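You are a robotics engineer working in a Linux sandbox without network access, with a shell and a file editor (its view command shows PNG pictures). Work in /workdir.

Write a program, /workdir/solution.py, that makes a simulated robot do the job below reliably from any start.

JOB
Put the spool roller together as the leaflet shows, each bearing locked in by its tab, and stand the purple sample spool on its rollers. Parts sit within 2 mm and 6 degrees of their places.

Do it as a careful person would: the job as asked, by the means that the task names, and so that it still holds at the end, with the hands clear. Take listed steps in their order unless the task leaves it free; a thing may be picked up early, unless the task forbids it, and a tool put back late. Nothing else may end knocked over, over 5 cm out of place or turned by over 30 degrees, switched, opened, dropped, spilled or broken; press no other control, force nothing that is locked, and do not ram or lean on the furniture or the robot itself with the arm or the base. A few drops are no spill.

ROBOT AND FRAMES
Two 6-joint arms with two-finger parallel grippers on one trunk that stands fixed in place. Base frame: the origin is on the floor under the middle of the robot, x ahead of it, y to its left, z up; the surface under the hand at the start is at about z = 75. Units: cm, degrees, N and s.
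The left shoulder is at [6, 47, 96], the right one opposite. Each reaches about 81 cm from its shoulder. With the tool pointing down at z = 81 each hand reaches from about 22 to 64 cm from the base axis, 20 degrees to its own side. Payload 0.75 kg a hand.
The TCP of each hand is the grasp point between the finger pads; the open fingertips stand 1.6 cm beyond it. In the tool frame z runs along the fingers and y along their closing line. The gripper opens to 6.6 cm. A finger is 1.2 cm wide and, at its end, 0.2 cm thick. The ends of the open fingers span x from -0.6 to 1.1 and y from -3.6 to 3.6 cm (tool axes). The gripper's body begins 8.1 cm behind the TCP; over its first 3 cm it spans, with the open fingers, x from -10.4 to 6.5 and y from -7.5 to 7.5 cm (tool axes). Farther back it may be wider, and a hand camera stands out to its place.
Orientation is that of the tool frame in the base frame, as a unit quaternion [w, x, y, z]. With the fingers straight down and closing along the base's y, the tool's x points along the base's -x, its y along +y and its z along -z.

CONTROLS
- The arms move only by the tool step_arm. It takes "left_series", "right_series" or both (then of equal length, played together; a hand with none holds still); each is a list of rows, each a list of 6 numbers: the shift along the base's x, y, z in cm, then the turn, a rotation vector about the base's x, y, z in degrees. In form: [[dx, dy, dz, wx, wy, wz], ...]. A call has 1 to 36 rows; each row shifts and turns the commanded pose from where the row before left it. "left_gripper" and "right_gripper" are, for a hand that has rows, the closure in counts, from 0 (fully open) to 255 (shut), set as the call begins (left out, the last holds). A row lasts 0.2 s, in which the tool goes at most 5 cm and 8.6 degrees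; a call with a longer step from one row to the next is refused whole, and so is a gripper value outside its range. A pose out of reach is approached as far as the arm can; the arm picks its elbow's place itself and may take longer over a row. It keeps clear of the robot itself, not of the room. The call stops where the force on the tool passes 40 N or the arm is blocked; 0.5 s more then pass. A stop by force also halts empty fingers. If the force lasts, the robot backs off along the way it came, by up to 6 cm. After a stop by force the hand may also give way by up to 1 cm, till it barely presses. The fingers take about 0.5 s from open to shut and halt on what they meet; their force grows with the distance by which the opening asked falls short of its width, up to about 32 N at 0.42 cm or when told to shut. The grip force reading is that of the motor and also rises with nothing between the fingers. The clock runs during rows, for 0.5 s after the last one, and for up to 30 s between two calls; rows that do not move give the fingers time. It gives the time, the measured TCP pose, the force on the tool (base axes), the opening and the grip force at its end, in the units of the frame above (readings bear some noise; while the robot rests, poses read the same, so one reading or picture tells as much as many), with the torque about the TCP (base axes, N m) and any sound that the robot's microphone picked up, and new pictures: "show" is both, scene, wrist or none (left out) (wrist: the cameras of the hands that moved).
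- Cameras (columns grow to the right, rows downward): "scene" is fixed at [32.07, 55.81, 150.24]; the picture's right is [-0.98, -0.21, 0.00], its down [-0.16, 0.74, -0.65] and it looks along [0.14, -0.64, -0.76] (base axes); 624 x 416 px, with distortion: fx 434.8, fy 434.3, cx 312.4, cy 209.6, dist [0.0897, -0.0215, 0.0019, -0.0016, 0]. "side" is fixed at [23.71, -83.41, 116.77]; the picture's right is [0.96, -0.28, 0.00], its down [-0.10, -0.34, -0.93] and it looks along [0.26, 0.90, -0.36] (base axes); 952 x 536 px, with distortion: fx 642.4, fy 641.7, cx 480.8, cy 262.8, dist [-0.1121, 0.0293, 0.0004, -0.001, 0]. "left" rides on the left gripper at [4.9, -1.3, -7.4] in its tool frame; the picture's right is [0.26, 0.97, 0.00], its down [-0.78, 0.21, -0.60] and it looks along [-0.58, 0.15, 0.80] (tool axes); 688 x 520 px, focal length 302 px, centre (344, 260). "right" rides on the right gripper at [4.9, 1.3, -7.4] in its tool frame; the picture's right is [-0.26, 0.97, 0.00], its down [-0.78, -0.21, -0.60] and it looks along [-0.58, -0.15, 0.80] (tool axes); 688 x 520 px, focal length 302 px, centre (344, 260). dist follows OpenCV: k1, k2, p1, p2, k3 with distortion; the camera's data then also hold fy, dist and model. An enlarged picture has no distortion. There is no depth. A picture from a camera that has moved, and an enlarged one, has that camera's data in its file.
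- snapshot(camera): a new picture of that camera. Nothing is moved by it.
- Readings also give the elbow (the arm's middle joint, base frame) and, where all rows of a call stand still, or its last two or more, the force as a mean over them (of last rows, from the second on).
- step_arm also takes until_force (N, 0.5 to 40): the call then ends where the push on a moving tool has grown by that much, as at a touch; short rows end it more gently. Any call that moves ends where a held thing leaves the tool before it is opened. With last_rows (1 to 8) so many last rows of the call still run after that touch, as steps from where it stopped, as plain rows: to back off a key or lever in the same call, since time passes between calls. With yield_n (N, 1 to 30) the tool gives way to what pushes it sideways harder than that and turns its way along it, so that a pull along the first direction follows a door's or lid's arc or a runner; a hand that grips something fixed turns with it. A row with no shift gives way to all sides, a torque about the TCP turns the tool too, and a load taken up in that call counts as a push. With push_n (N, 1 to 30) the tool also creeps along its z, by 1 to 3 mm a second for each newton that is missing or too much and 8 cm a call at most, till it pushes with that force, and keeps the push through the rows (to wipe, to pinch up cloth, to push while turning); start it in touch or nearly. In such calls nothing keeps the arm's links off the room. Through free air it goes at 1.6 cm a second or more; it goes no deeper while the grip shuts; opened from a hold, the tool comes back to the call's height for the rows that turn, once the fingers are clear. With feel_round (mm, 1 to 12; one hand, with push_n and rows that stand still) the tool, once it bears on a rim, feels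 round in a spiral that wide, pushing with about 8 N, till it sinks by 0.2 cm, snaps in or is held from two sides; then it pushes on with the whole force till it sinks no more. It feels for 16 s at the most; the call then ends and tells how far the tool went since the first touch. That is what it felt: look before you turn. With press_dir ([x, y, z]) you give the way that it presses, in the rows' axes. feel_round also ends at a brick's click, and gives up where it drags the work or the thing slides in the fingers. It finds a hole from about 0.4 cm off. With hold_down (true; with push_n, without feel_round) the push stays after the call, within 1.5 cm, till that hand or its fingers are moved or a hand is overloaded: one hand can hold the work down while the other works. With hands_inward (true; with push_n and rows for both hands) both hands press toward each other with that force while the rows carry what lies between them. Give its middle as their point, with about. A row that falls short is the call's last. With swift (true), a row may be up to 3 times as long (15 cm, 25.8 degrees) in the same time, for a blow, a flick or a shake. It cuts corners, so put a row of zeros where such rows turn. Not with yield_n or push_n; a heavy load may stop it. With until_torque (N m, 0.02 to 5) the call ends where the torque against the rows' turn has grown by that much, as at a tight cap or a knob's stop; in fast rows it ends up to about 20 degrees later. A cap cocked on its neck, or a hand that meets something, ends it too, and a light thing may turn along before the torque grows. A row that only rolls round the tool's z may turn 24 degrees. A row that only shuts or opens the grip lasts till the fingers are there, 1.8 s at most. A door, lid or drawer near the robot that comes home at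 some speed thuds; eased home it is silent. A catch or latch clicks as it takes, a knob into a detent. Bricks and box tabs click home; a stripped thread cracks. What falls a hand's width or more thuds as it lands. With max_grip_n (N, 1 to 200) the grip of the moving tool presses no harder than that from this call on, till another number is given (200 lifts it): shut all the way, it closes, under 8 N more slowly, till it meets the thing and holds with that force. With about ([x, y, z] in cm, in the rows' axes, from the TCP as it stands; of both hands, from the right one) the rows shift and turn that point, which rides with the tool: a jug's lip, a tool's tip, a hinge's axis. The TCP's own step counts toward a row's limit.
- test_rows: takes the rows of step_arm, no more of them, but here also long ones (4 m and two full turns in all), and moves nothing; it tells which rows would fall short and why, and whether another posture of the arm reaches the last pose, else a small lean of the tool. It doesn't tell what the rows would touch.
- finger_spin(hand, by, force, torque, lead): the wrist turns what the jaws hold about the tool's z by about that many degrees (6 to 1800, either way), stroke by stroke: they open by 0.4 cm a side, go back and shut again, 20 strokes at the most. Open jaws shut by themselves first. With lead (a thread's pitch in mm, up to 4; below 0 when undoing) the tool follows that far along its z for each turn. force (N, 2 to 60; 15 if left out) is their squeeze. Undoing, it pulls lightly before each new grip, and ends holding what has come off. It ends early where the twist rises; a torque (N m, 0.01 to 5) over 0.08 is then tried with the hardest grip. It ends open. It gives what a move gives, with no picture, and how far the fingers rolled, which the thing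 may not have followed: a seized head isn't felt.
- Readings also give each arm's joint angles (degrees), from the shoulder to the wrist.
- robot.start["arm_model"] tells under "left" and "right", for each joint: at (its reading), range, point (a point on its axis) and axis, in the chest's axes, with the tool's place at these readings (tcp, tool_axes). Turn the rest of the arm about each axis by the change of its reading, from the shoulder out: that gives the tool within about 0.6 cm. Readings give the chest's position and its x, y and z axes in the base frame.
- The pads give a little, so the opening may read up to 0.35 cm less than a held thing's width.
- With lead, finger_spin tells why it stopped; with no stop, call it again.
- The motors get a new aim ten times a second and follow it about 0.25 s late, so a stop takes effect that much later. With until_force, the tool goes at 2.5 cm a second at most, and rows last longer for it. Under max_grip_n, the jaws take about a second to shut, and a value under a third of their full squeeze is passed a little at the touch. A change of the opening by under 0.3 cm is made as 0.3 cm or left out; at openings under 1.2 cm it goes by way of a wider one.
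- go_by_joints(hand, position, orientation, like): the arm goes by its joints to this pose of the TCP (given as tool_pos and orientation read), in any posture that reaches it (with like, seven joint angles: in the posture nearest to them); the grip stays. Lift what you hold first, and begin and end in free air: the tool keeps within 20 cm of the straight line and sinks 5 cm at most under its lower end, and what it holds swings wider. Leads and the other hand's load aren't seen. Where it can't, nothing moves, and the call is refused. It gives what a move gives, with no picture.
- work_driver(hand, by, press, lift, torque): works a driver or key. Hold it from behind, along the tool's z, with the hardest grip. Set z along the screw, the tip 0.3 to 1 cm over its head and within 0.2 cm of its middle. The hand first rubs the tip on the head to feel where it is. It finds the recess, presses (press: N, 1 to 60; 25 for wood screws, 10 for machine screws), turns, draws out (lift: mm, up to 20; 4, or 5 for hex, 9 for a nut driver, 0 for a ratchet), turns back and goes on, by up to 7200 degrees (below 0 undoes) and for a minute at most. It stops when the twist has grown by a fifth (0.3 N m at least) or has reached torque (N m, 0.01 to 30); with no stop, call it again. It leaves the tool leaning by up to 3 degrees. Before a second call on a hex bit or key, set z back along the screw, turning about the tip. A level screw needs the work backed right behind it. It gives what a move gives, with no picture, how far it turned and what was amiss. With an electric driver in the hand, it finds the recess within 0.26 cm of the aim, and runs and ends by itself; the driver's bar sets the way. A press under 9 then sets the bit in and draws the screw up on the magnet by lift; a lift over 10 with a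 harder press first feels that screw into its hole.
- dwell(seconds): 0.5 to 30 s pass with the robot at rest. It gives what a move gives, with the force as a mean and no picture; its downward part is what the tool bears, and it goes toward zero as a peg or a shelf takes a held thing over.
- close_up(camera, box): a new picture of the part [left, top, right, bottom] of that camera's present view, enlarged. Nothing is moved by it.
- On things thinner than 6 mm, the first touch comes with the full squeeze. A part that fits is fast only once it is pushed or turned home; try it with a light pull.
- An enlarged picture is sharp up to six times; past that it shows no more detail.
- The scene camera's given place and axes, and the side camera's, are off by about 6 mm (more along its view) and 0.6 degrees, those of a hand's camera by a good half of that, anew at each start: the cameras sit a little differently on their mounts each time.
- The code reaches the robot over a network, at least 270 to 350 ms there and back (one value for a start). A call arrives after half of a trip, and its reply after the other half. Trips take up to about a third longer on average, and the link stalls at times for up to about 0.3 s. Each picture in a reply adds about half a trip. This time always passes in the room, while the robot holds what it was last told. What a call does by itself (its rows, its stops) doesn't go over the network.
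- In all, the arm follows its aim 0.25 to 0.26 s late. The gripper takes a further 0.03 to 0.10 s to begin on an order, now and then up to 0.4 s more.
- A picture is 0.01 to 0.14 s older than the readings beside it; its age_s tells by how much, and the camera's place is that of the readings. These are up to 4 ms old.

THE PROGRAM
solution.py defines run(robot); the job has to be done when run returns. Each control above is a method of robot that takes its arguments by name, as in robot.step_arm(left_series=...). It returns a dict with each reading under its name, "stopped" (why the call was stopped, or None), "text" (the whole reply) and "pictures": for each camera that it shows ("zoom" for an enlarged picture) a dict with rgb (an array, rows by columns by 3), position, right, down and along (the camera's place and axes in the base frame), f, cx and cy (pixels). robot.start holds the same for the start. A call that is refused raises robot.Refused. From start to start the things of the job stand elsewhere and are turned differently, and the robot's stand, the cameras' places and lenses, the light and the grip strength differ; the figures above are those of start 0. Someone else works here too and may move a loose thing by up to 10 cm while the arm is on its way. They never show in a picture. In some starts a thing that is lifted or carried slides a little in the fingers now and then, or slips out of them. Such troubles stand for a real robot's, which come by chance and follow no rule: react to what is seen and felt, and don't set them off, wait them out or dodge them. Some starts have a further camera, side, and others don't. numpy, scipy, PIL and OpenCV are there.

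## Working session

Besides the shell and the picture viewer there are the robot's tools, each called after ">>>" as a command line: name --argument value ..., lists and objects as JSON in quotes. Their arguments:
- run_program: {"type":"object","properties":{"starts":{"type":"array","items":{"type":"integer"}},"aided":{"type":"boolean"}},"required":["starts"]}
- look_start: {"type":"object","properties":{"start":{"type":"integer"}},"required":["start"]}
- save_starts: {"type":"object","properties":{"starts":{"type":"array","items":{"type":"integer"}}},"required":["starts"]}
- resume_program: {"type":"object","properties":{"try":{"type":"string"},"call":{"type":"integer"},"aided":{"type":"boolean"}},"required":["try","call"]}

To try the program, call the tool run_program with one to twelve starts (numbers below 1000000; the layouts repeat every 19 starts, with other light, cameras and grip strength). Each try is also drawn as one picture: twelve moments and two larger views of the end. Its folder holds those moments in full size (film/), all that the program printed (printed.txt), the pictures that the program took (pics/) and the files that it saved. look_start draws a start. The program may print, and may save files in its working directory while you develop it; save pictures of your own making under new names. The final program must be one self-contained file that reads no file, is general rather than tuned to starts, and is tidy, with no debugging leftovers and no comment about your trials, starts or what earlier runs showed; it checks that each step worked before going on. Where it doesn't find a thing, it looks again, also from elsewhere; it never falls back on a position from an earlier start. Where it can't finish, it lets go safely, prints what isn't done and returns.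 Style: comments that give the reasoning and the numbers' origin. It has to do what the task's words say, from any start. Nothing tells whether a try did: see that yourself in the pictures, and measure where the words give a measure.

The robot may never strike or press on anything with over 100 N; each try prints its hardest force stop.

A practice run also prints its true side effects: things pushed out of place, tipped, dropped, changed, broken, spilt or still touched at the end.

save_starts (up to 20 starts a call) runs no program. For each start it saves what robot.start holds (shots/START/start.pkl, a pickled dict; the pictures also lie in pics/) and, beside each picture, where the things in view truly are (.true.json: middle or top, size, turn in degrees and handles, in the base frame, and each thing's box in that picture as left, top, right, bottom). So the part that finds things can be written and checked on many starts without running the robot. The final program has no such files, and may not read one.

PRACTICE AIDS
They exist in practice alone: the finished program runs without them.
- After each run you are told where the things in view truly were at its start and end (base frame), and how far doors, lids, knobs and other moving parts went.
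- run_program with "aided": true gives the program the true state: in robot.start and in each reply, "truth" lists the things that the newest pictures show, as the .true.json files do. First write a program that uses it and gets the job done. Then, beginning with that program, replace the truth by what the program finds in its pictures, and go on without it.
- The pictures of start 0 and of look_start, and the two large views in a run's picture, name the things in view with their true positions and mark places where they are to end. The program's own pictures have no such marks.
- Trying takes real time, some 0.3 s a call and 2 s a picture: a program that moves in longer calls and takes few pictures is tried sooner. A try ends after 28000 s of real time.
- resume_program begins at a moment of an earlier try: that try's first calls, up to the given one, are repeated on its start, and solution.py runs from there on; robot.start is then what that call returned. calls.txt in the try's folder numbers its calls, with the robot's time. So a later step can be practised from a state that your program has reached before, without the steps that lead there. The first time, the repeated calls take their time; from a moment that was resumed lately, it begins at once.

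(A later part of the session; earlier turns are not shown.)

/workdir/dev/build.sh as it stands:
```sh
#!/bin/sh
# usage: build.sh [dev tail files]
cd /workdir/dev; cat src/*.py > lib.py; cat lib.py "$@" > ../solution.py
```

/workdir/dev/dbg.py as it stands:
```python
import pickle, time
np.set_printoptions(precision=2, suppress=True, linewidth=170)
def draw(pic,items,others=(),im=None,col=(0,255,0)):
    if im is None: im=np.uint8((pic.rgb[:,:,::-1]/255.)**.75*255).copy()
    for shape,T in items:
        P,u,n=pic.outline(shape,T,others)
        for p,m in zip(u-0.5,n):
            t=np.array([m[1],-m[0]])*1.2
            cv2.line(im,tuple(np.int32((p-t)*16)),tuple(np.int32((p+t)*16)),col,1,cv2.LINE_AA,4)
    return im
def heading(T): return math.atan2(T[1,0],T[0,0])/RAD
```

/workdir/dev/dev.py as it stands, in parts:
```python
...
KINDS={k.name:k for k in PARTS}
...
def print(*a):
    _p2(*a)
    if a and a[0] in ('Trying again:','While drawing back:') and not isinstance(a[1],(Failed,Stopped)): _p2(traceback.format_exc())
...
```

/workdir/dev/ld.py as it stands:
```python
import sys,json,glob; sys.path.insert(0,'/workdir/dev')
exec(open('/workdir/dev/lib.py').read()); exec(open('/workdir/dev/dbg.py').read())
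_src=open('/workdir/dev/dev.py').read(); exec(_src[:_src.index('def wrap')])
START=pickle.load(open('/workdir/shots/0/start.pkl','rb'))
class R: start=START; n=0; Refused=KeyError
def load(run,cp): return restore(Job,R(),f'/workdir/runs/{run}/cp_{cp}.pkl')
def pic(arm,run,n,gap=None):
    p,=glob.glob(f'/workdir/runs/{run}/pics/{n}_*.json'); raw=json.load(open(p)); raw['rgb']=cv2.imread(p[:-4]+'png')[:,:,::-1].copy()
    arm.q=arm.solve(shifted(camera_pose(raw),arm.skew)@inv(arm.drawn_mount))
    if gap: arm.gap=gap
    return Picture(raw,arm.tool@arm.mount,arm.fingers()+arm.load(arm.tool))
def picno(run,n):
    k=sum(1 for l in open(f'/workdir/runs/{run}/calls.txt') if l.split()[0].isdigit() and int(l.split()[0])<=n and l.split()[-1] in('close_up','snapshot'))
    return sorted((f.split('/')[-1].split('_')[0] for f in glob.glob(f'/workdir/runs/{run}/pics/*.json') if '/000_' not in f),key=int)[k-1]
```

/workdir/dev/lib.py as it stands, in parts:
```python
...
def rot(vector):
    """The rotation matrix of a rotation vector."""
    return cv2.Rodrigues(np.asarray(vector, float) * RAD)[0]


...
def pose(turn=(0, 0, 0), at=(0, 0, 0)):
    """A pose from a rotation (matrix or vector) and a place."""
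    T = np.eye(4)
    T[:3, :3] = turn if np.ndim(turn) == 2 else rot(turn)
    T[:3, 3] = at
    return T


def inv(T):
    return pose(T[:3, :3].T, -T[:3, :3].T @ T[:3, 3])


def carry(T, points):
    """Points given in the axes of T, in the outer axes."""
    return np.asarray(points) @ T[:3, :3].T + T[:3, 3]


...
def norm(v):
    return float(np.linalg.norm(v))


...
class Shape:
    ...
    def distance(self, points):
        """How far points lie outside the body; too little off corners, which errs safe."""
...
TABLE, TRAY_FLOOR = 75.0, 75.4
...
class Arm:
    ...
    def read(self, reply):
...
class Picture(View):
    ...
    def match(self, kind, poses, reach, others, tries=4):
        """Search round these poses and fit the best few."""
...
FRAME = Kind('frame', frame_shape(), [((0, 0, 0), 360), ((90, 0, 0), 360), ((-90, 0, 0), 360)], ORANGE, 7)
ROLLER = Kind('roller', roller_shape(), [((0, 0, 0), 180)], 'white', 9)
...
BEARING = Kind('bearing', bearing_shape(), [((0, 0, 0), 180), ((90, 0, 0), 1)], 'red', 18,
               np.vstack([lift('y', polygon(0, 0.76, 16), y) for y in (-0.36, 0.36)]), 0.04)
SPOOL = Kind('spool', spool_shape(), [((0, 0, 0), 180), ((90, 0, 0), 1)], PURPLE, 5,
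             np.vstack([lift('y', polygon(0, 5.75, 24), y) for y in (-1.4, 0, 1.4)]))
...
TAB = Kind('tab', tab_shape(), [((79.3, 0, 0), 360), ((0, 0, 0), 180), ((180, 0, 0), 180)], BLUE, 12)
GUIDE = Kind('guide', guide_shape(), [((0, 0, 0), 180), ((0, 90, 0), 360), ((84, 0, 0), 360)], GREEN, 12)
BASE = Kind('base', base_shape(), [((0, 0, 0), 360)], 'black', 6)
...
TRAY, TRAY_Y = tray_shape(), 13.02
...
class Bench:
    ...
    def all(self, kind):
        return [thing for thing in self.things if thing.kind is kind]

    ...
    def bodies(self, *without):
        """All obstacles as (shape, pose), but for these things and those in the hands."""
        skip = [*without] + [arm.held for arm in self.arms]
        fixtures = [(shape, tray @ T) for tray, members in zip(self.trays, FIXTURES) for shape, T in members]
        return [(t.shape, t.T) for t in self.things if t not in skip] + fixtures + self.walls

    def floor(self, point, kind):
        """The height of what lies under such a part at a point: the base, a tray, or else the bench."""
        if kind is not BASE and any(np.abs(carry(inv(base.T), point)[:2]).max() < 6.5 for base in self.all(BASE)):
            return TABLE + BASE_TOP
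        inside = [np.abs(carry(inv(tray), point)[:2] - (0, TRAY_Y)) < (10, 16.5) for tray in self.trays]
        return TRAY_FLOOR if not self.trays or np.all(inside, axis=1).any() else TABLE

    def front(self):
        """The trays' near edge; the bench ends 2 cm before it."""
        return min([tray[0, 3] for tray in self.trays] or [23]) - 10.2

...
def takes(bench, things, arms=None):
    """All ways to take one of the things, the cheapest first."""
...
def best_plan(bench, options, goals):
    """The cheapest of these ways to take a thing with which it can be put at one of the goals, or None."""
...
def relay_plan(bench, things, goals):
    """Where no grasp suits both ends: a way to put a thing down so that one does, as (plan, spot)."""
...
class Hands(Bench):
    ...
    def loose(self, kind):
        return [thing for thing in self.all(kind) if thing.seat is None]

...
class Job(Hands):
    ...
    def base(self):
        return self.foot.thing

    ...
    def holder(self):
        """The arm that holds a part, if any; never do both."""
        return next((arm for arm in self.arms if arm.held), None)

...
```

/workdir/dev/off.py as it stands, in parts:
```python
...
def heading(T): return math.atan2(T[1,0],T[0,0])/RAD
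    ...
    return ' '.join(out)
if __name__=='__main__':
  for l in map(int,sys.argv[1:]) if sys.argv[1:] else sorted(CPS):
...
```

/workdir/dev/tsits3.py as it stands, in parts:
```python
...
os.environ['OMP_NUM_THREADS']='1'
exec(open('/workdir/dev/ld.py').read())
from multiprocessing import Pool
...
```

```bash
cd /workdir/dev; cat > mc.py <<'EOF'
# usage: mc.py make kind n  |  mc.py test kind [part of 2]
import sys,os,re
os.chdir('/tmp'); exec(open('/workdir/dev/ld.py').read()); print=_print
from scipy.optimize import minimize
from scipy.ndimage import maximum_filter
rng=np.random.default_rng(1)
_D={}
def dense(shape):
    if id(shape) not in _D:
        ax=[np.arange(l-0.0,h+0.1,0.1 if shape.radius<9 else 0.2) for l,h in zip(shape.low,shape.high)]
        g=np.stack(np.meshgrid(*ax,indexing='ij'),-1).reshape(-1,3)
        d=np.concatenate([shape.distance(g[i:i+20000]) for i in range(0,len(g),20000)])
        _D[id(shape)]=(np.vstack([g[(d<0.02)&(d>-0.11)],shape.skin]),g[d<0].mean(0))
    return _D[id(shape)]
def cps(run,kind):
    out=[]
    for l in open(f'/workdir/runs/{run}/log.txt'):
        m=re.match(r'== CP (\d+) build_in (\w+)',l)
        if m and m[2]==kind: out.append(int(m[1]))
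    return out
RUNS=sorted(d for d in os.listdir('/workdir/runs') if d[:3] in('042','047'))
def goals_of(b,kind):
    g=next(g for g in b.groups if g[0].kind is kind and not all(p.thing for p in g))
    return [b.base.T@p.T for p in g if not p.thing]
def drop(b,thing,goals):
    kind=thing.kind; a,g=thing.centre,carry(goals[rng.integers(len(goals))],kind.shape.centre)
    u=rng.choice([0,rng.random(),1],p=[.45,.3,.25]); p=(a+(g-a)*u)[:2]+rng.normal(0,2.0 if u<1 else 3.5,2)
    o=p-15; H=np.zeros((300,300)); H[:]=TABLE
    for tray in b.trays:
        xy=np.stack(np.meshgrid(np.arange(300),np.arange(300),indexing='ij'),-1)*.1+o
        q=carry(inv(tray),np.c_[xy.reshape(-1,2),np.zeros(90000)])[:,:2]-(0,TRAY_Y)
        H[(np.abs(q)<(10,16.5)).all(1).reshape(300,300)]=TRAY_FLOOR
    for shape,T in b.bodies(thing):
        if shape.radius>40 or norm(carry(T,shape.centre)[:2]-p)>shape.radius+10: continue
        P=carry(T,dense(shape)[0]); ij=np.int32((P[:,:2]-o)*10+.5); k=((ij>=0)&(ij<300)).all(1)
        np.maximum.at(H,(ij[k,0],ij[k,1]),P[k,2])
    H=maximum_filter(H,2)
    pts,com=dense(kind.shape); pts=pts[rng.permutation(len(pts))[:4000]]-com
    W={FRAME:[.15,.3,.55],TAB:[.8,0,.2],BEARING:[.35,.65],ROLLER:[1],GUIDE:[.05,.6,.35],SPOOL:[.5,.5]}[kind]
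    ri=rng.choice(len(W),p=W); R0=kind.rests[ri][0][:3,:3]
    yaw=heading(thing.T)+rng.normal(0,20) if kind in(FRAME,ROLLER,SPOOL) else rng.uniform(0,360)
    R0=rot((0,0,yaw))@R0
    def z(w):
        P=pts@(rot((*w,0))@R0).T; ij=np.int32((P[:,:2]+15)*10+.5)
        return (H[ij[:,0],ij[:,1]]-P[:,2]).max()
    r=minimize(z,[0,0],method='Nelder-Mead',options=dict(initial_simplex=[[0,0],[6,0],[0,6]],xatol=.3,fatol=.003))
    R=rot((*r.x,0))@R0; T=pose(R,np.r_[p,r.fun]-R@com)
    low=carry(T,kind.shape.skin)[:,2].min()
    if norm(r.x)>(35 if ri else 12 if kind in(FRAME,GUIDE) else 35) or low>b.floor(np.r_[p,0],kind)+.85 or p[0]<b.front(): return None
    return T,ri,norm(r.x),u
def setup(c):
    b=load(c['run'],c['cp']); b.foot.thing=b.all(BASE)[0]; t=b.things[c['i']]; t.T=c['T']
    return b,t,goals_of(b,t.kind)
if __name__=='__main__' and sys.argv[1]=='make':
    kind=KINDS[sys.argv[2]]; out=[]
    while len(out)<int(sys.argv[3]):
        run=rng.choice(RUNS); c=cps(run,kind.name)
        if not c: continue
        cp=int(rng.choice(c)); b=load(run,cp); b.foot.thing=b.all(BASE)[0]
        if b.holder() or not b.loose(kind): continue
        t=b.loose(kind)[rng.integers(len(b.loose(kind)))]; r=drop(b,t,goals_of(b,kind))
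        if r: out.append(dict(run=run,cp=cp,i=b.things.index(t),T=r[0],rest=r[1],tilt=r[2],u=r[3]))
    pickle.dump(out,open(f'/workdir/dev/mc_{kind.name}.pkl','wb'))
if __name__=='__main__' and sys.argv[1]=='test':
    cases=pickle.load(open(f'/workdir/dev/mc_{sys.argv[2]}.pkl','rb')); res=collections.Counter(); bad=[]; worst=0
    for n in (map(int,sys.argv[3].split(',')) if len(sys.argv)>3 else range(len(cases))):
        c=cases[n]; b,t,goals=setup(c); t0=time.process_time()
        o=takes(b,[t]); how='direct' if best_plan(b,o,goals) else 'relay' if relay_plan(b,[t],goals)[0] else 'norelay' if o else 'notake'
        if how[:2]=='no' and 'EXTRA' in globals(): how=EXTRA(b,t,goals) or how
        worst=max(worst,time.process_time()-t0); res[int(c['rest']),how]+=1
        if how[:2]=='no': bad.append(n); print(n,how,c['run'],'rest',c['rest'],'tilt %.0f u %.1f'%(c['tilt'],c['u']),t.centre,'%.0fs'%(time.process_time()-t0),flush=True)
    print(sys.argv[2],sorted(res.items()),'worst %.0f s'%worst,'bad',','.join(map(str,bad)))
EOF
./build.sh; export OMP_NUM_THREADS=1 OPENBLAS_NUM_THREADS=1
(for k in frame roller guide; do python3 mc.py make $k 60; done) & (for k in tab bearing spool; do python3 mc.py make $k 60; done); wait; ls -la mc_*.pkl; (time python3 mc.py test frame > /tmp/mc_frame.txt) 2>&1 | grep real & (time python3 mc.py test tab > /tmp/mc_tab.txt) 2>&1 | grep real; wait; cat /tmp/mc_frame.txt /tmp/mc_tab.txt | cut -c1-250
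```

```text
real	0m0.662s
real	0m0.688sTraceback (most recent call last):
  File "/workdir/dev/mc.py", line 3, in <module>
    os.chdir('/tmp'); exec(open('/workdir/dev/ld.py').read()); print=_print
                                                                     ^^^^^^
NameError: name '_print' is not defined. Did you mean: 'print'?
Traceback (most recent call last):
  File "/workdir/dev/mc.py", line 3, in <module>
    os.chdir('/tmp'); exec(open('/workdir/dev/ld.py').read()); print=_print
                                                                     ^^^^^^
NameError: name '_print' is not defined. Did you mean: 'print'?
Traceback (most recent call last):
  File "/workdir/dev/mc.py", line 3, in <module>
    os.chdir('/tmp'); exec(open('/workdir/dev/ld.py').read()); print=_print
                                                                     ^^^^^^
NameError: name '_print' is not defined. Did you mean: 'print'?
Traceback (most recent call last):
  File "/workdir/dev/mc.py", line 3, in <module>
    os.chdir('/tmp'); exec(open('/workdir/dev/ld.py').read()); print=_print
                                                                     ^^^^^^
NameError: name '_print' is not defined. Did you mean: 'print'?
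Traceback (most recent call last):
  File "/workdir/dev/mc.py", line 3, in <module>
    os.chdir('/tmp'); exec(open('/workdir/dev/ld.py').read()); print=_print
                                                                     ^^^^^^
NameError: name '_print' is not defined. Did you mean: 'print'?
Traceback (most recent call last):
  File "/workdir/dev/mc.py", line 3, in <module>
    os.chdir('/tmp'); exec(open('/workdir/dev/ld.py').read()); print=_print
                                                                     ^^^^^^
NameError: name '_print' is not defined. Did you mean: 'print'?
ls: cannot access 'mc_*.pkl': No such file or directory
```

```bash
cd /workdir/dev; sed -i 's/; print=_print$//' mc.py; export OMP_NUM_THREADS=1 OPENBLAS_NUM_THREADS=1
(for k in frame roller guide; do python3 mc.py make $k 60 2>&1 | tail -3; done) & (for k in tab bearing spool; do python3 mc.py make $k 60 2>&1 | tail -3; done); wait; ls mc_*.pkl; python3 mc.py test frame > /tmp/mc_frame.txt 2>&1 & python3 mc.py test tab > /tmp/mc_tab.txt 2>&1; wait; cat /tmp/mc_frame.txt /tmp/mc_tab.txt | cut -c1-250
```

```text
mc_bearing.pkl
mc_frame.pkl
mc_guide.pkl
mc_roller.pkl
mc_spool.pkl
mc_tab.pkl
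4 notake 042_start159 rest 1 tilt 19 u 0.4 [ 52.54 -11.23  77.02] 0s
6 notake 042_start153 rest 2 tilt 0 u 1.0 [41.48  5.8  77.55] 0s
11 notake 047_start165 rest 1 tilt 11 u 0.0 [ 46.25 -13.38  78.17] 0s
12 notake 047_start161 rest 1 tilt 15 u 0.0 [ 33.15 -17.74  78.27] 0s
17 notake 047_start166 rest 1 tilt 16 u 0.1 [ 48.5  -18.44  77.37] 0s
18 notake 047_start168 rest 1 tilt 0 u 1.0 [49.55  0.44 77.55] 0s
23 notake 042_start149 rest 1 tilt 16 u 0.0 [ 48.15 -20.77  78.12] 0s
32 notake 042_start154 rest 1 tilt 12 u 1.0 [ 47.42 -14.39  77.21] 0s
37 notake 047_start160 rest 1 tilt 1 u 0.0 [34.25  9.87 77.52] 0s
43 notake 042_start150 rest 2 tilt 5 u 1.0 [ 32.42 -15.19  77.54] 0s
45 notake 042_start149 rest 1 tilt 0 u 1.0 [46.58 -7.31 77.56] 0s
49 notake 047_start171 rest 1 tilt 0 u 1.0 [48.98 -7.06 77.54] 0s
52 notake 047_start166 rest 2 tilt 4 u 0.0 [ 48.04 -23.95  77.44] 0s
53 notake 047_start163 rest 2 tilt 11 u 1.0 [40.47 -4.02 76.89] 0s
56 notake 047_start168 rest 1 tilt 0 u 0.7 [44.06 -2.86 77.56] 0s
frame [((0, 'direct'), 11), ((1, 'direct'), 8), ((1, 'notake'), 11), ((1, 'relay'), 2), ((2, 'direct'), 16), ((2, 'notake'), 4), ((2, 'relay'), 8)] worst 2 s bad 4,6,11,12,17,18,23,32,37,43,45,49,52,53,56
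15 notake 047_start160 rest 2 tilt 0 u 0.0 [ 34.02 -30.37  77.2 ] 0s
29 norelay 042_start155 rest 2 tilt 0 u 0.6 [ 34.08 -17.95  78.  ] 0s
30 norelay 047_start163 rest 2 tilt 0 u 0.0 [ 43.61 -23.63  77.2 ] 0s
31 norelay 042_start159 rest 2 tilt 1 u 0.0 [51.14 21.33 78.  ] 1s
32 norelay 047_start160 rest 2 tilt 0 u 0.0 [ 29.88 -29.13  77.2 ] 1s
35 notake 042_start156 rest 2 tilt 7 u 0.2 [ 47.38 -34.34  77.99] 0s
37 notake 042_start159 rest 0 tilt 0 u 1.0 [55.82 -9.46 75.46] 0s
48 notake 047_start169 rest 2 tilt 0 u 0.5 [32.42  8.23 77.2 ] 0s
53 notake 047_start169 rest 2 tilt 0 u 0.5 [33.36  7.7  77.2 ] 0s
tab [((0, 'direct'), 30), ((0, 'notake'), 1), ((0, 'relay'), 19), ((2, 'norelay'), 4), ((2, 'notake'), 4), ((2, 'relay'), 2)] worst 4 s bad 15,29,30,31,32,35,37,48,53
```

```bash
cd /workdir/dev; export OMP_NUM_THREADS=1 OPENBLAS_NUM_THREADS=1
(python3 mc.py test roller; python3 mc.py test guide) > /tmp/a.txt 2>&1 & (python3 mc.py test bearing; python3 mc.py test spool) > /tmp/b.txt 2>&1; wait; cat /tmp/a.txt /tmp/b.txt | cut -c1-250; grep -l "left the tool" ../runs/0[34]*/printed.txt ../runs/0[34]*/log.txt 2>/dev/null | wc -l;  ls -d ../runs/0[34]* | wc -l
```

```text
39 notake 047_start171 rest 0 tilt 20 u 0.0 [ 56.86 -35.09  77.01] 0s
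roller [((0, 'direct'), 59), ((0, 'notake'), 1)] worst 0 s bad 39
0 notake 042_start159 rest 1 tilt 10 u 0.0 [47.04 32.41 76.28] 0s
1 notake 042_start154 rest 1 tilt 8 u 0.4 [47.78 15.2  76.15] 0s
3 notake 042_start158 rest 2 tilt 6 u 0.0 [49.59 29.08 76.47] 0s
4 notake 042_start148 rest 1 tilt 0 u 0.3 [36.77 13.79 76.7 ] 0s
6 notake 042_start159 rest 2 tilt 0 u 0.0 [52.46 31.93 76.26] 0s
7 notake 047_start169 rest 2 tilt 1 u 0.0 [36.03 23.7  76.26] 0s
11 notake 047_start171 rest 1 tilt 0 u 0.5 [40.58 16.52 75.9 ] 0s
12 notake 047_start167 rest 1 tilt 0 u 1.0 [35.16 -1.29 76.83] 0s
14 notake 047_start170 rest 1 tilt 18 u 1.0 [25.24  3.22 76.13] 0s
15 notake 042_start148 rest 1 tilt 0 u 0.0 [34.71 20.12 75.9 ] 0s
16 notake 042_start159 rest 1 tilt 0 u 0.0 [48.85 27.87 75.9 ] 0s
18 notake 047_start170 rest 1 tilt 0 u 0.0 [30.27 34.18 76.57] 0s
19 notake 047_start166 rest 2 tilt 16 u 0.5 [44.32  7.87 76.64] 0s
20 notake 042_start153 rest 1 tilt 22 u 0.0 [46.2  44.15 76.41] 0s
23 notake 047_start164 rest 1 tilt 0 u 0.5 [26.03  7.53 75.9 ] 0s
24 notake 042_start159 rest 1 tilt 0 u 0.2 [46.94 22.78 75.9 ] 0s
25 notake 047_start161 rest 1 tilt 0 u 0.0 [33.66 38.73 75.9 ] 0s
26 notake 047_start168 rest 1 tilt 0 u 0.0 [48.02 32.46 75.9 ] 0s
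27 notake 047_start166 rest 1 tilt 0 u 1.0 [ 36.98 -13.36  76.79] 0s
28 notake 042_start155 rest 1 tilt 13 u 0.0 [32.81 28.21 76.37] 0s
29 notake 047_start162 rest 1 tilt 0 u 0.0 [44.59 25.77 75.9 ] 0s
30 notake 047_start161 rest 2 tilt 8 u 0.6 [32.28 11.97 77.02] 0s
33 notake 047_start160 rest 1 tilt 21 u 0.9 [25.53  4.13 76.31] 0s
34 notake 047_start160 rest 1 tilt 29 u 0.0 [35.32 33.85 76.26] 0s
35 notake 047_start168 rest 1 tilt 15 u 0.1 [47.34 20.33 76.49] 0s
36 notake 042_start156 rest 1 tilt 0 u 0.0 [44.31 24.26 75.9 ] 0s
39 notake 047_start162 rest 2 tilt 0 u 0.0 [49.9  28.85 76.26] 0s
40 notake 042_start153 rest 1 tilt 12 u 0.2 [43.12 34.68 76.3 ] 0s
41 notake 047_start163 rest 2 tilt 1 u 0.0 [44.27 41.89 76.26] 0s
43 notake 042_start157 rest 1 tilt 0 u 0.0 [38.7 21.4 75.9] 0s
45 notake 042_start151 rest 2 tilt 32 u 0.7 [28.55  9.34 76.6 ] 0s
46 notake 047_start163 rest 1 tilt 0 u 0.0 [49.14 40.88 75.9 ] 0s
47 notake 042_start153 rest 2 tilt 0 u 0.1 [45.34 35.01 76.26] 0s
48 notake 042_start154 rest 1 tilt 10 u 0.0 [48.14 26.09 76.27] 0s
50 notake 047_start161 rest 2 tilt 31 u 0.0 [34.8  31.38 76.48] 0s
52 notake 042_start148 rest 1 tilt 0 u 0.5 [33.45  3.44 76.7 ] 0s
54 notake 047_start170 rest 2 tilt 1 u 0.3 [31.53 26.83 76.26] 0s
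55 notake 047_start166 rest 1 tilt 2 u 0.7 [39.31  4.44 76.77] 0s
57 notake 047_start168 rest 1 tilt 0 u 0.0 [48.33 23.9  75.9 ] 0s
58 notake 047_start161 rest 2 tilt 1 u 0.1 [30.61 28.68 76.26] 0s
59 notake 042_start150 rest 1 tilt 0 u 0.0 [36.85 23.47 75.9 ] 0s
guide [((0, 'direct'), 2), ((1, 'direct'), 7), ((1, 'notake'), 29), ((1, 'relay'), 6), ((2, 'notake'), 12), ((2, 'relay'), 4)] worst 2 s bad 0,1,3,4,6,7,11,12,14,15,16,18,19,20,23,24,25,26,27,28,29,30,33,34,35,36,39,40,41,43,45,46,47,48,50,52,54,55,5
28 notake 042_start153 rest 1 tilt 0 u 0.7 [41.96  4.46 76.63] 1s
bearing [((0, 'direct'), 15), ((0, 'relay'), 2), ((1, 'direct'), 36), ((1, 'notake'), 1), ((1, 'relay'), 6)] worst 30 s bad 28
1 notake 042_start158 rest 1 tilt 4 u 0.0 [ 46.99 -41.3   78.53] 0s
2 notake 042_start151 rest 1 tilt 5 u 0.0 [ 31.63 -36.69  78.58] 0s
3 notake 047_start163 rest 1 tilt 0 u 0.0 [ 45.66 -29.64  78.4 ] 0s
4 notake 042_start155 rest 1 tilt 2 u 0.0 [ 27.73 -41.3   78.59] 0s
5 notake 042_start157 rest 1 tilt 3 u 0.0 [ 39.73 -52.3   78.62] 0s
6 notake 047_start163 rest 1 tilt 32 u 1.0 [52.13  7.03 80.51] 0s
7 notake 042_start159 rest 1 tilt 3 u 0.0 [ 53.91 -37.22  78.25] 0s
8 notake 047_start160 rest 1 tilt 0 u 0.0 [ 34.74 -34.87  78.4 ] 0s
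9 notake 042_start159 rest 1 tilt 1 u 0.5 [ 46.56 -24.38  78.74] 0s
10 notake 047_start162 rest 1 tilt 1 u 0.0 [ 45.81 -41.53  78.55] 0s
12 notake 042_start156 rest 1 tilt 2 u 0.0 [ 47.74 -44.48  78.36] 0s
14 notake 042_start148 rest 1 tilt 2 u 0.0 [ 39.9  -46.01  78.57] 0s
16 notake 042_start159 rest 1 tilt 0 u 0.0 [ 51.98 -39.76  78.4 ] 0s
22 notake 042_start149 rest 1 tilt 0 u 0.0 [ 47.64 -40.33  78.4 ] 0s
24 notake 042_start151 rest 1 tilt 0 u 0.5 [ 32.45 -20.16  78.7 ] 0s
26 notake 047_start160 rest 1 tilt 1 u 0.0 [ 37.44 -30.33  78.56] 0s
27 notake 047_start168 rest 1 tilt 4 u 0.0 [ 50.25 -35.89  78.55] 0s
28 notake 042_start158 rest 1 tilt 3 u 0.0 [ 45.6  -44.49  78.65] 0s
31 notake 042_start154 rest 1 tilt 2 u 0.2 [ 50.12 -39.25  78.57] 0s
32 notake 042_start156 rest 1 tilt 2 u 0.0 [ 47.27 -43.95  78.38] 0s
36 notake 042_start159 rest 1 tilt 2 u 0.0 [ 52.72 -41.49  78.55] 0s
37 notake 042_start149 rest 1 tilt 3 u 0.0 [ 49.63 -38.26  78.33] 0s
38 notake 047_start161 rest 1 tilt 4 u 0.0 [ 30.43 -34.45  78.32] 0s
40 notake 047_start167 rest 1 tilt 3 u 0.0 [ 36.88 -43.66  78.35] 0s
42 notake 042_start153 rest 1 tilt 4 u 0.0 [ 46.68 -28.5   78.37] 0s
43 notake 047_start170 rest 1 tilt 31 u 1.0 [32.25 -9.93 81.27] 0s
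46 notake 042_start151 rest 1 tilt 3 u 0.0 [ 37.06 -36.09  78.53] 0s
47 notake 042_start157 rest 1 tilt 1 u 0.0 [ 41.49 -49.21  78.39] 0s
48 notake 042_start155 rest 1 tilt 3 u 0.0 [ 29.22 -41.06  78.21] 0s
49 notake 042_start155 rest 1 tilt 3 u 0.0 [ 30.86 -47.05  78.76] 0s
52 notake 042_start151 rest 1 tilt 3 u 0.0 [ 34.93 -34.47  78.28] 0s
53 notake 047_start164 rest 1 tilt 2 u 0.6 [ 34.09 -25.08  78.7 ] 0s
56 notake 047_start168 rest 1 tilt 3 u 0.0 [ 50.87 -42.71  78.6 ] 0s
spool [((0, 'direct'), 26), ((0, 'relay'), 1), ((1, 'notake'), 33)] worst 0 s bad 1,2,3,4,5,6,7,8,9,10,12,14,16,22,24,26,27,28,31,32,36,37,38,40,42,43,46,47,48,49,52,53,56
7
90
```

```bash
cd /workdir/runs; for f in $(grep -l "left the tool" */log.txt); do awk -v f=${f%/log.txt} '/^ take /{k=$3" "$4; n=$2; cnt++} /STOPPED.*left the tool/{print f, "take#" cnt, k, "calls after take:", $2-n, $5,$6,$7}' $f; done; ls */log.txt | wc -l; grep -l "left the tool" */printed.txt
```

```text
021_start67 take#1 right base calls after take: 12 row 7 (right
021_start68 take#2 left frame calls after take: 9 row 8 (left
022_start87 take#1 left base calls after take: 11 row 10 (left
025_start91 take#2 right frame calls after take: 10 row 8 (right
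025_start92 take#1 right base calls after take: 10 row 9 (right
025_start93 take#10 right bearing calls after take: 8 row 31 (right
025_start94 take#8 left bearing calls after take: 8 row 25 (left
028_start102 take#19 right spool calls after take: 11 row 9 (right
037_start135 take#2 left frame calls after take: 9 row 9 (left
040_start140 take#2 right base calls after take: 8 row 4 (right
040_start141 take#4 right frame calls after take: 7 row 6 (right
042_start148 take#1 right base calls after take: 9 row 5 (right
047_start164 take#8 left bearing calls after take: 12 row 15 (left
161
048_start172/printed.txt
048_start175/printed.txt
```

```bash
cd /workdir/runs; cat 0[34]*/log.txt 048*/printed.txt | grep -h "Trying again" | cut -c1-70 | sed 's/row [0-9]*//' | sort | uniq -c | sort -rn | head -40; for f in 0[2-4]*/log.txt; do grep -E "Trying again.*tab" $f | cut -c15-60 | tr '\n' ';' | sed "s|^|${f%/log.txt}: |;s|$|\n|"; done
```

```text
     13 Trying again: no grasp suits the base
     10 Trying again: the base has been moved
     10 Trying again: no grasp suits the tab
      9 Trying again: no grasp suits the frame
      6 Trying again: a bearing does not go home
      5 Trying again: the base is not to be found
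      4 Trying again: the roller does not go in
      4 Trying again: the roller does not go down
      4 Trying again: the fingers shut to the wrong width for the bearing
      4 Trying again: stopped in  (right hand): the held thing left the t
      4 Trying again: no grasp suits the bearing
      3 Trying again: the bearing sits badly in the fingers
      3 Trying again: stopped in  (left hand): the held thing left the to
      2 Trying again: the tab does not sit right
      2 Trying again: the tab does not find the face of the frame
      2 Trying again: the spool does not show between the fingers
      2 Trying again: the guide sits badly in the fingers
      2 Trying again: the guide does not go down
      2 Trying again: the frame does not go down
      2 Trying again: the fingers shut to the wrong width for the roller
      2 Trying again: the fingers do not get round the base
      2 Trying again: the bearing does not sit right
      1 Trying again: the tab is not between its rails
      1 Trying again: the tab does not go in
      1 Trying again: the tab does not go down
      1 Trying again: the spool is held off its place
      1 Trying again: the spool has slid
      1 Trying again: the spool does not sit right
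      1 Trying again: the guide has slid
      1 Trying again: the frame does not go in
      1 Trying again: the fingers shut to the wrong width for the tab
      1 Trying again: the fingers shut to the wrong width for the frame
      1 Trying again: the fingers do not get round the frame
      1 Trying again: the base is no longer there
      1 Trying again: stopped in  (left hand): the held thing left the t
020_start0: the tab does not come to lie handily;the fingers shut to the wrong width for the ta;no grasp suits the tab;no grasp suits the tab;no grasp suits the tab;no grasp suits the tab;
020_start1: the tab is no longer there;the tab is no longer there;the tab is no longer there;the tab is no longer there;the tab is no longer there;the tab is no longer there;
020_start8: the tab does not sit right;the tab does not go down;no grasp suits the tab;no grasp suits the tab;no grasp suits the tab;no grasp suits the tab;no grasp suits the tab;no grasp suits the tab;
021_start57: the tab does not go in;the tab does not go in;the tab does not go in;the tab sits badly in the fingers;the tab does not go in;
021_start75: the tab does not sit right;a tab is not to be found;the tab does not go in;
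022_start76: the tab keeps sliding;the tab keeps sliding;the tab keeps sliding;the tab does not go in;the tab does not go in;the tab does not go in;the tab does not go in;the tab does not go in;the tab does not go in;the tab does not go in;
022_start77: the fingers do not get round the tab;the tab does not go in;the tab does not go in;
022_start81: the tab does not find the face of the frame;
022_start82: the tab does not find the face of the frame;the tab keeps sliding;the tab does not go in;the tab does not go in;the tab does not find the face of the frame;
022_start84: the tab does not find the face of the frame;the tab does not find the face of the frame;the tab does not sit right;
022_start86: the tab does not find the face of the frame;the tab does not go in;the tab does not find the face of the frame;the tab does not find the face of the frame;the tab does not find the face of the frame;the tab does not find the face of the frame;
022_start87: the tab does not sit right;
024_start76: the tab does not go in;the tab does not find the post;
025_start89: the tab does not go down;the tab does not go down;
025_start92: the tab does not go down;
025_start99: the tab does not go down;
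028_start104: the tab does not go in;the tab is not between its rails;
028_start109: the fingers do not get round the tab;no grasp suits the tab;no grasp suits the tab;no grasp suits the tab;no grasp suits the tab;no grasp suits the tab;no grasp suits the tab;
028_start110: the tab does not go in;the tab does not go in;
034_start128: the tab is not between its rails;
042_start153: the tab does not go in;
042_start154: the tab does not sit right;the tab does not find the face of the frame;the tab does not go down;
042_start159: the fingers shut to the wrong width for the ta;
```

```bash
cd /workdir/dev; cat src/40_vision.py
```

```text
# ----------------------------------------------------------------------------------------- Pictures
# Thresholds on colours and on the quality of a fit lie between the values that pictures of the
# parts give and those of their surroundings.

# What a fit may change after a search, whose steps are 12 degrees: all, or only what a floor leaves free.
LOOSE = spread([0.5, 0.5, 0.4, 6, 6, 6])
RESTING = spread([0.5, 0.5, 0.1, 0.1, 0.1, 6])
# The hues of frames, guide, tabs and spool in degrees, wide enough for the cameras' colour casts.
ORANGE, GREEN, BLUE, PURPLE = (4, 32), (100, 155), (205, 247), (247, 305)
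# The share of a model's edge points that a true fit lays on edges; a chance fit stays under 0.6.
SURE = 0.7


def camera_pose(raw):
    return pose(rotvec(np.array([raw['right'], raw['down'], raw['along']], float).T), raw['position'])


class View:
    """What a hand camera sees from a pose; f and centre are those of the picture, in pixels."""

    def __init__(self, camera, f=FOCAL, centre=VIEW / 2):
        self.camera, self.f, self.centre = camera, f, centre

    def project(self, points):
        p = carry(inv(self.camera), points)
        return p[..., :2] / np.maximum(p[..., 2:], 0.1) * self.f + self.centre

    def rays(self, pixels):
        flat = (np.asarray(pixels) - self.centre) / self.f
        return np.concatenate([flat, np.ones(flat.shape[:-1] + (1,))], -1) @ self.camera[:3, :3].T

    def on_level(self, pixels, z):
        """Where the rays of these pixels meet that height."""
        rays = self.rays(pixels)
        return self.camera[:3, 3] + rays * (z - self.camera[2, 3]) / np.minimum(rays[..., 2:], -1e-3)

    def scale(self, point):
        """Pixels a centimetre at that place."""
        return self.f / max(1.0, (point - self.camera[:3, 3]) @ self.camera[:3, 2])

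    def hidden(self, points, others):
        """Which points lie behind one of the others, a list of (shape, pose)."""
        hidden = np.zeros(len(points), bool)
        for shape, T in others:
            back = inv(T)
            hidden |= shape.hides(carry(back, self.camera[:3, 3]), carry(back, points))
        return hidden

    def outline(self, shape, T, others=(), most=2000):
        """The edge points in view, their pixels and the edges' normals in the picture."""
        points, tangents, outward = (a[::1 + len(a) // most] for a in shape.edges(carry(inv(T), self.camera[:3, 3])))
        # An edge is tested for hiding 0.3 mm outside the body, so that it does not hide itself.
        outside, ahead, points = (carry(T, p) for p in (points + 0.03 * outward, points + 1e-3 * tangents, points))
        pixels = self.project(points)
        along = self.project(ahead) - pixels
        # An edge that points at the camera has no direction to speak of.
        seen = np.linalg.norm(along, axis=1) > 0.25e-3 * self.scale(carry(T, shape.centre))
        seen &= (pixels > 3).all(1) & (pixels < VIEW - 4).all(1)
        seen[seen] = ~self.hidden(outside[seen], [(shape, T), *others])
        return points[seen], pixels[seen], unit(along[seen])[:, ::-1] * [-1, 1]

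    def in_view(self, shape, T, others):
        """The share of the shape's outline that is in the picture and not hidden by others."""
        points, _, outward = shape.edges(carry(inv(T), self.camera[:3, 3]))
        points = carry(T, (points + 0.03 * outward)[::3])
        points = points[~self.hidden(points, [(shape, T)])]
        pixels = self.project(points)
        share = np.mean((pixels > 3).all(1) & (pixels < VIEW - 4).all(1) & ~self.hidden(points, others))
        # Seen edge on, a bearing is a mirror between two lines; its face shows well from 25 degrees on.
        return share * min(1.0, self.facing(shape, T) / 0.42)

    def facing(self, shape, T):
        """The sine of the angle under which the shape's face is seen; 1 if it shows well from all sides."""
        return 1.0 if shape.face is None else abs(T[:3, :3] @ shape.face @ unit(T[:3, 3] - self.camera[:3, 3]))


class Picture(View):
    """A hand camera's picture, with the camera's true pose and the fingers in front of it."""

    def __init__(self, raw, camera, fingers):
        super().__init__(camera, raw['f'], np.array([raw['cx'], raw['cy']]))
        self.rgb, self.fingers = raw['rgb'], fingers
        # The root evens out the contrast of edges on dark and on bright things.
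        self.image = np.sqrt(self.rgb.astype(np.float32) + 4)

    def steps(self, pixels, normals, reach, kind):
        """Places and strengths of the colour steps along each normal, within reach pixels."""
        offsets = np.arange(-reach, reach + 1.0)
        lines = pixels[:, None] + offsets[:, None] * normals[:, None] - 0.5
        # Three lines side by side average out the grain, which is left with slopes under 0.07.
        along = (normals[:, ::-1] * [1, -1])[:, None]
        profile = sum(cv2.remap(self.image, (lines + k * along).astype(np.float32), None, cv2.INTER_LINEAR,
                                borderMode=cv2.BORDER_REPLICATE) for k in (-1.7, 0, 1.7)) / 3
        slope = np.linalg.norm(gaussian_filter1d(profile, 1.0, axis=1, order=1, mode='nearest'), axis=2)
        left, middle, right = slope[:, :-2], slope[:, 1:-1], slope[:, 2:]
        # A parabola through three slopes gives a step's place to a fraction of a pixel.
        exact = 0.5 * (left - right) / np.minimum(left - 2 * middle + right, -1e-6)
        peak = (middle > left) & (middle >= right) & (middle > 0.07)
        strengths = np.minimum(middle, 0.8) * peak
        if kind and kind.colour in (GREEN, BLUE):
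            # Where a small part's colour ends, it is the part's edge and not one behind it.
            inside = cv2.remap(self.colour(kind), lines.astype(np.float32), None, cv2.INTER_LINEAR)
            inside = np.pad(inside, ((0, 0), (2, 2)), 'edge')
            strengths *= 1 + 1.5 * np.abs(inside[:, 6:] - inside[:, :-6])
        return offsets[1:-1] + np.clip(exact, -0.5, 0.5), strengths

    def fit(self, shape, T, cov, others=(), reach=10.0, kind=None):
        """Lay the shape's edges on the picture's, with T and cov as what is known beforehand.

        Gives the pose, what the picture tells of it (an information matrix) and the share of
        the edge points that lie on an edge.
        """
        known, prior = T, np.linalg.inv(cov)
        info, share = np.zeros((6, 6)), 0.0
        # Each point takes the strongest step within a width that shrinks to the blur of an edge.
        for width in np.geomspace(reach, 1.2, 2 + round(2.5 * math.log(reach))):
            points, pixels, normals = self.outline(shape, T, others)
            if len(points) < 12:
                return T, np.zeros((6, 6)), 0.0
            # J: how far a nudge of the shape moves each point along its normal, in pixels.
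            p = carry(inv(self.camera), points)
            pull = np.c_[normals, -(normals * p[:, :2]).sum(1) / p[:, 2]] * self.f / p[:, 2:]
            pull = pull @ self.camera[:3, :3].T
            J = np.c_[pull, np.cross(points - T[:3, 3], pull) * RAD]
            places, strengths = self.steps(pixels, normals, int(2.5 * width) + 3, kind)
            off, step, rows = apart(T, known), np.zeros(6), np.arange(len(J))
            for _ in range(5):
                weights = strengths * np.exp(-0.5 * ((places - (J @ step)[:, None]) / width) ** 2)
                best = weights.argmax(1)
                weight, place = weights[rows, best] / width ** 2, places[rows, best]
                info = J.T @ (J * weight[:, None])
                step = np.linalg.solve(info + prior, J.T @ (weight * place) - prior @ off)
            T = nudge(T, step)
            share = np.mean((np.abs(place - J @ step) < 1.5) & (strengths[rows, best] > 0.1))
        return T, info, share

    @functools.lru_cache(8)
    def maps(self, kind, shrink):
        """How well the picture shows an edge in each of eight directions, and the kind's colour."""
        small = cv2.resize(self.image, None, fx=shrink, fy=shrink, interpolation=cv2.INTER_AREA)
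        dx, dy = (cv2.Sobel(small, cv2.CV_32F, a, 1 - a) / 8 for a in (1, 0))
        maps = []
        for turn in np.arange(8) * np.pi / 8:
            across = np.linalg.norm(dx * math.cos(turn) + dy * math.sin(turn), axis=2)
            along = np.linalg.norm(dx * math.sin(turn) - dy * math.cos(turn), axis=2)
            edge = np.clip((across - 1.2 * along) / 0.35, 0, 1)
            # Widened, as the poses searched are coarse; less the local mean, so that clutter scores nothing.
            maps.append(cv2.blur(cv2.dilate(edge, np.ones((3, 3))), (3, 3)) - 0.5 * cv2.blur(edge, (15, 15)))
        maps.append(cv2.resize(self.colour(kind), small.shape[1::-1], interpolation=cv2.INTER_AREA))
        return np.array(maps, np.float32)

    @functools.lru_cache(8)
    def colour(self, kind):
        """Where the picture has the colour of this kind of part, from 0 to 1."""
        smooth = cv2.blur(self.rgb, (3, 3))
        hue, saturation, value = cv2.split(cv2.cvtColor(smooth, cv2.COLOR_RGB2HSV_FULL).astype(np.float32))
        # Most of a picture is bench or tray, so its 85th percentile of brightness stands for the light.
        if kind.colour == 'black':
            return np.float32(value < 0.55 * np.percentile(value, 85))
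        if kind.colour == 'white':
            # The bench and the trays are yellowish, whatever the camera's colour cast.
            blue, bright = (smooth[..., 2] + 12.0) / (smooth[..., 1] + 12.0), value > 0.5 * np.percentile(value, 85)
            return np.float32(np.clip((blue - np.median(blue[bright])) / 0.05, 0, 1) * bright * (saturation < 90))
        if kind.colour == 'red':
            # A seal is so dark in the shade that only a lead of red over equal green and blue is left.
            red, green, blue = cv2.split(smooth.astype(np.float32))
            return np.clip((red - green - 1.5 * np.abs(green - blue) - 1) / (0.35 * red + 4), 0, 1)
        low, high = kind.colour
        hued = ((hue * 360 / 256 - low) % 360 < high - low) & (value > 20)
        if kind.colour == ORANGE:
            # The floor of the room is orange too, but paler; a frame is that pale only in bright glare.
            return np.float32(hued * np.clip((saturation - 150 + 0.7 * np.maximum(value - 175, 0)) / 40, 0, 1))
        # Glare pales a face, so a bright one needs less saturation.
        return np.float32(hued & (saturation > 110 - 0.25 * value))

    def spots(self, kind, T, others=()):
        """The pixels at which a part at T must show its colour; a face seen under 12 degrees shows none."""
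        points = carry(T, kind.spots if self.facing(kind.shape, T) > 0.2 else kind.spots[:0])
        pixels = self.project(points[~self.hidden(points, [*others] + [(kind.shape, T)] * kind.painted)])
        return pixels[((pixels > 0) & (pixels < VIEW - 1)).all(1)]

    def coloured(self, kind, T, others=(), unseen=0.0):
        """The share of those spots that have the colour, or unseen if they are hidden."""
        x, y = self.spots(kind, T, others).astype(int).T
        return self.colour(kind)[y, x].mean() if len(x) > 2 else unseen

    def spill(self, kind, T, others):
        """How much of a band 1.5 mm outside the part's silhouette has its colour too."""
        _, pixels, normals = self.outline(kind.shape, T, others, 300)
        width = max(3.0, 0.15 * self.scale(carry(T, kind.shape.centre)))
        band = np.vstack([pixels + width * normals, pixels - width * normals])
        band = band[((band > 0) & (band < VIEW - 1)).all(1)]
        alike = [(kind.shape, T), *self.fingers] + [body for body in others if body[0] is kind.shape]
        x, y = band[~self.hidden(self.camera[:3, 3] + 99 * self.rays(band), alike)].astype(int).T
        return self.colour(kind)[y, x].sum() / (len(x) + 1)

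    def steely(self, T, others):
        """Whether a bearing at T shows both steel rings: in green they are five times as bright as the seal."""
        face = 0.37 * np.sign(T[:3, 1] @ (self.camera[:3, 3] - T[:3, 3]))
        points = np.vstack([carry(T, lift('y', polygon(0, radius, 32), face)) for radius in (0.5, 0.76, 1.01)])
        x, y = np.clip(self.project(points), 0, VIEW - 1).astype(int).T
        inner, seal, outer = cv2.blur(self.rgb, (3, 3))[y, x, 1].reshape(3, -1) + 8.0
        seen = ~self.hidden(points, others).reshape(3, -1).any(0)
        return seen.any() and np.median((np.minimum(inner, outer) / seal)[seen]) > 2

    def merit(self, kind, fit, others):
        """How good a fit is: edges alone can't tell a face of a part from the whole of it."""
        T, _, share = fit
        return share + 0.3 * self.coloured(kind, T, others) - 0.5 * self.spill(kind, T, others)

    def search(self, kind, poses, reach, others=()):
        """These poses with scores, each shifted by up to reach cm to where edges and colour agree."""
        shape = kind.shape
        scale = self.scale(carry(poses[0], shape.centre))
        # Scales come in steps of a quarter, so that the maps of one serve several searches.
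        shrink = min(1.0, 1.25 ** round(math.log(kind.detail / scale, 1.25)))
        maps = self.maps(kind, shrink)
        r = math.ceil(reach * scale * shrink)
        limit = np.array(maps.shape[:0:-1]) - 1
        windows = np.lib.stride_tricks.sliding_window_view(np.pad(maps, ((0, 0), (r, r), (r, r))),
                                                           (2 * r + 1, 2 * r + 1), axis=(1, 2))
        found = []
        for T in poses:
            _, pixels, normals = self.outline(shape, T, others, 250)
            spots = self.spots(kind, T, others)
            if len(pixels) < 25:
                continue
            ways = np.round(np.arctan2(normals[:, 1], normals[:, 0]) / (np.pi / 8)).astype(int) % 8
            (x, y), (u, v) = (np.clip(p * shrink, 0, limit).astype(int).T for p in (pixels, spots))
            score = windows[ways, y, x].sum(0) / (len(x) + 8) + 0.5 * windows[8, v, u].sum(0) / (len(u) + 1)
            shift = (np.array(np.unravel_index(score.argmax(), score.shape)[::-1]) - r) / shrink
            middle = carry(T, shape.centre)
            found.append((score.max(), shifted(T, self.on_level(self.project(middle) + shift, middle[2]) - middle)))
        return sorted(found, key=lambda f: -f[0])

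    def candidates(self, kind):
        """The pixels at which such a part is likely: where its colour gathers."""
        height = TRAY_FLOOR + kind.height / 2
        scale = self.scale(self.on_level(self.centre, height))
        amount = cv2.GaussianBlur(self.colour(kind), (0, 0), min(25.0, 0.25 * kind.shape.radius * scale))
        pixels = []
        # The strongest first, and each blanks out a part's size round it; seals compete with many reddish specks.
        for _ in range(120):
            y, x = np.unravel_index(amount.argmax(), amount.shape)
            if amount[y, x] < kind.least_colour:
                break
            pixels.append(np.array([x, y]))
            size = kind.shape.radius * self.scale(self.on_level(pixels[-1], height))
            cv2.circle(amount, (int(x), int(y)), max(3, int(0.9 * size)), 0, -1)
        return pixels

    def best_fit(self, kind, starts, covs, others):
        """The best fit from several poses under each of covs; the first of those has the benefit of the doubt."""
        shape, fits = kind.shape, []
        for T, (rank, cov) in itertools.product(starts, enumerate(covs)):
            fit = self.fit(shape, T, cov, others, np.clip(0.3 * self.scale(carry(T, shape.centre)), 4, 14), kind)
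            fits.append((self.merit(kind, fit, others) - 0.05 * rank, fit))
        T, info, share = max(fits, key=lambda f: f[0])[1]
        # The model is good to 0.1 mm at best, and the size of a thing tells its distance only to 1 %.
        sight = np.r_[carry(T, shape.centre) - self.camera[:3, 3], 0, 0, 0]
        return T, blurred(info, spread([0.01] * 3 + [0.1] * 3) + np.outer(sight, sight) * 0.01 ** 2), share

    def match(self, kind, poses, reach, others, tries=4):
        """Search round these poses and fit the best few."""
        found = [T for _, T in self.search(kind, poses, reach, self.fingers)[:tries]]
        fit = self.best_fit(kind, found + poses[:1], (RESTING, LOOSE), others)
        if kind is not BEARING:
            return fit
        # A bearing may lean on something, and its seal looks the same if it tilts as far the other way.
        T, sight = fit[0], unit(fit[0][:3, 3] - self.camera[:3, 3])
        face = carry(T, -0.35 * np.sign(T[:3, 1] @ sight) * Y)
        other = self.best_fit(kind, [about(face, 180 * sight) @ T], [LOOSE], others)
        return other if self.merit(kind, other, others) > self.merit(kind, fit, others) + 0.05 else fit

    def shows(self, kind, T, share, others, view):
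        """Whether a fit is to be believed: by its edges, its colour and how much of the part is in view."""
        coloured, spill = self.coloured(kind, T, others), self.spill(kind, T, others)
        # Steel and the guide's glossy ring mirror what is round them and so lack some edges;
        # a colour that ends just at the outline makes up for that.
        clean = (kind in (BEARING, GUIDE) and coloured > 0.9
                 and (spill < 0.05 or (kind is BEARING and self.steely(T, others))))
        # Tabs and guide are so plain that a wrong pose can fit inside them; their colour then spills over.
        return (share >= SURE - 0.08 * clean and self.in_view(kind.shape, T, others) >= view
                and coloured >= (0.25 if kind.painted else 0.45) and (kind.colour not in (GREEN, BLUE) or spill < 0.2))
```

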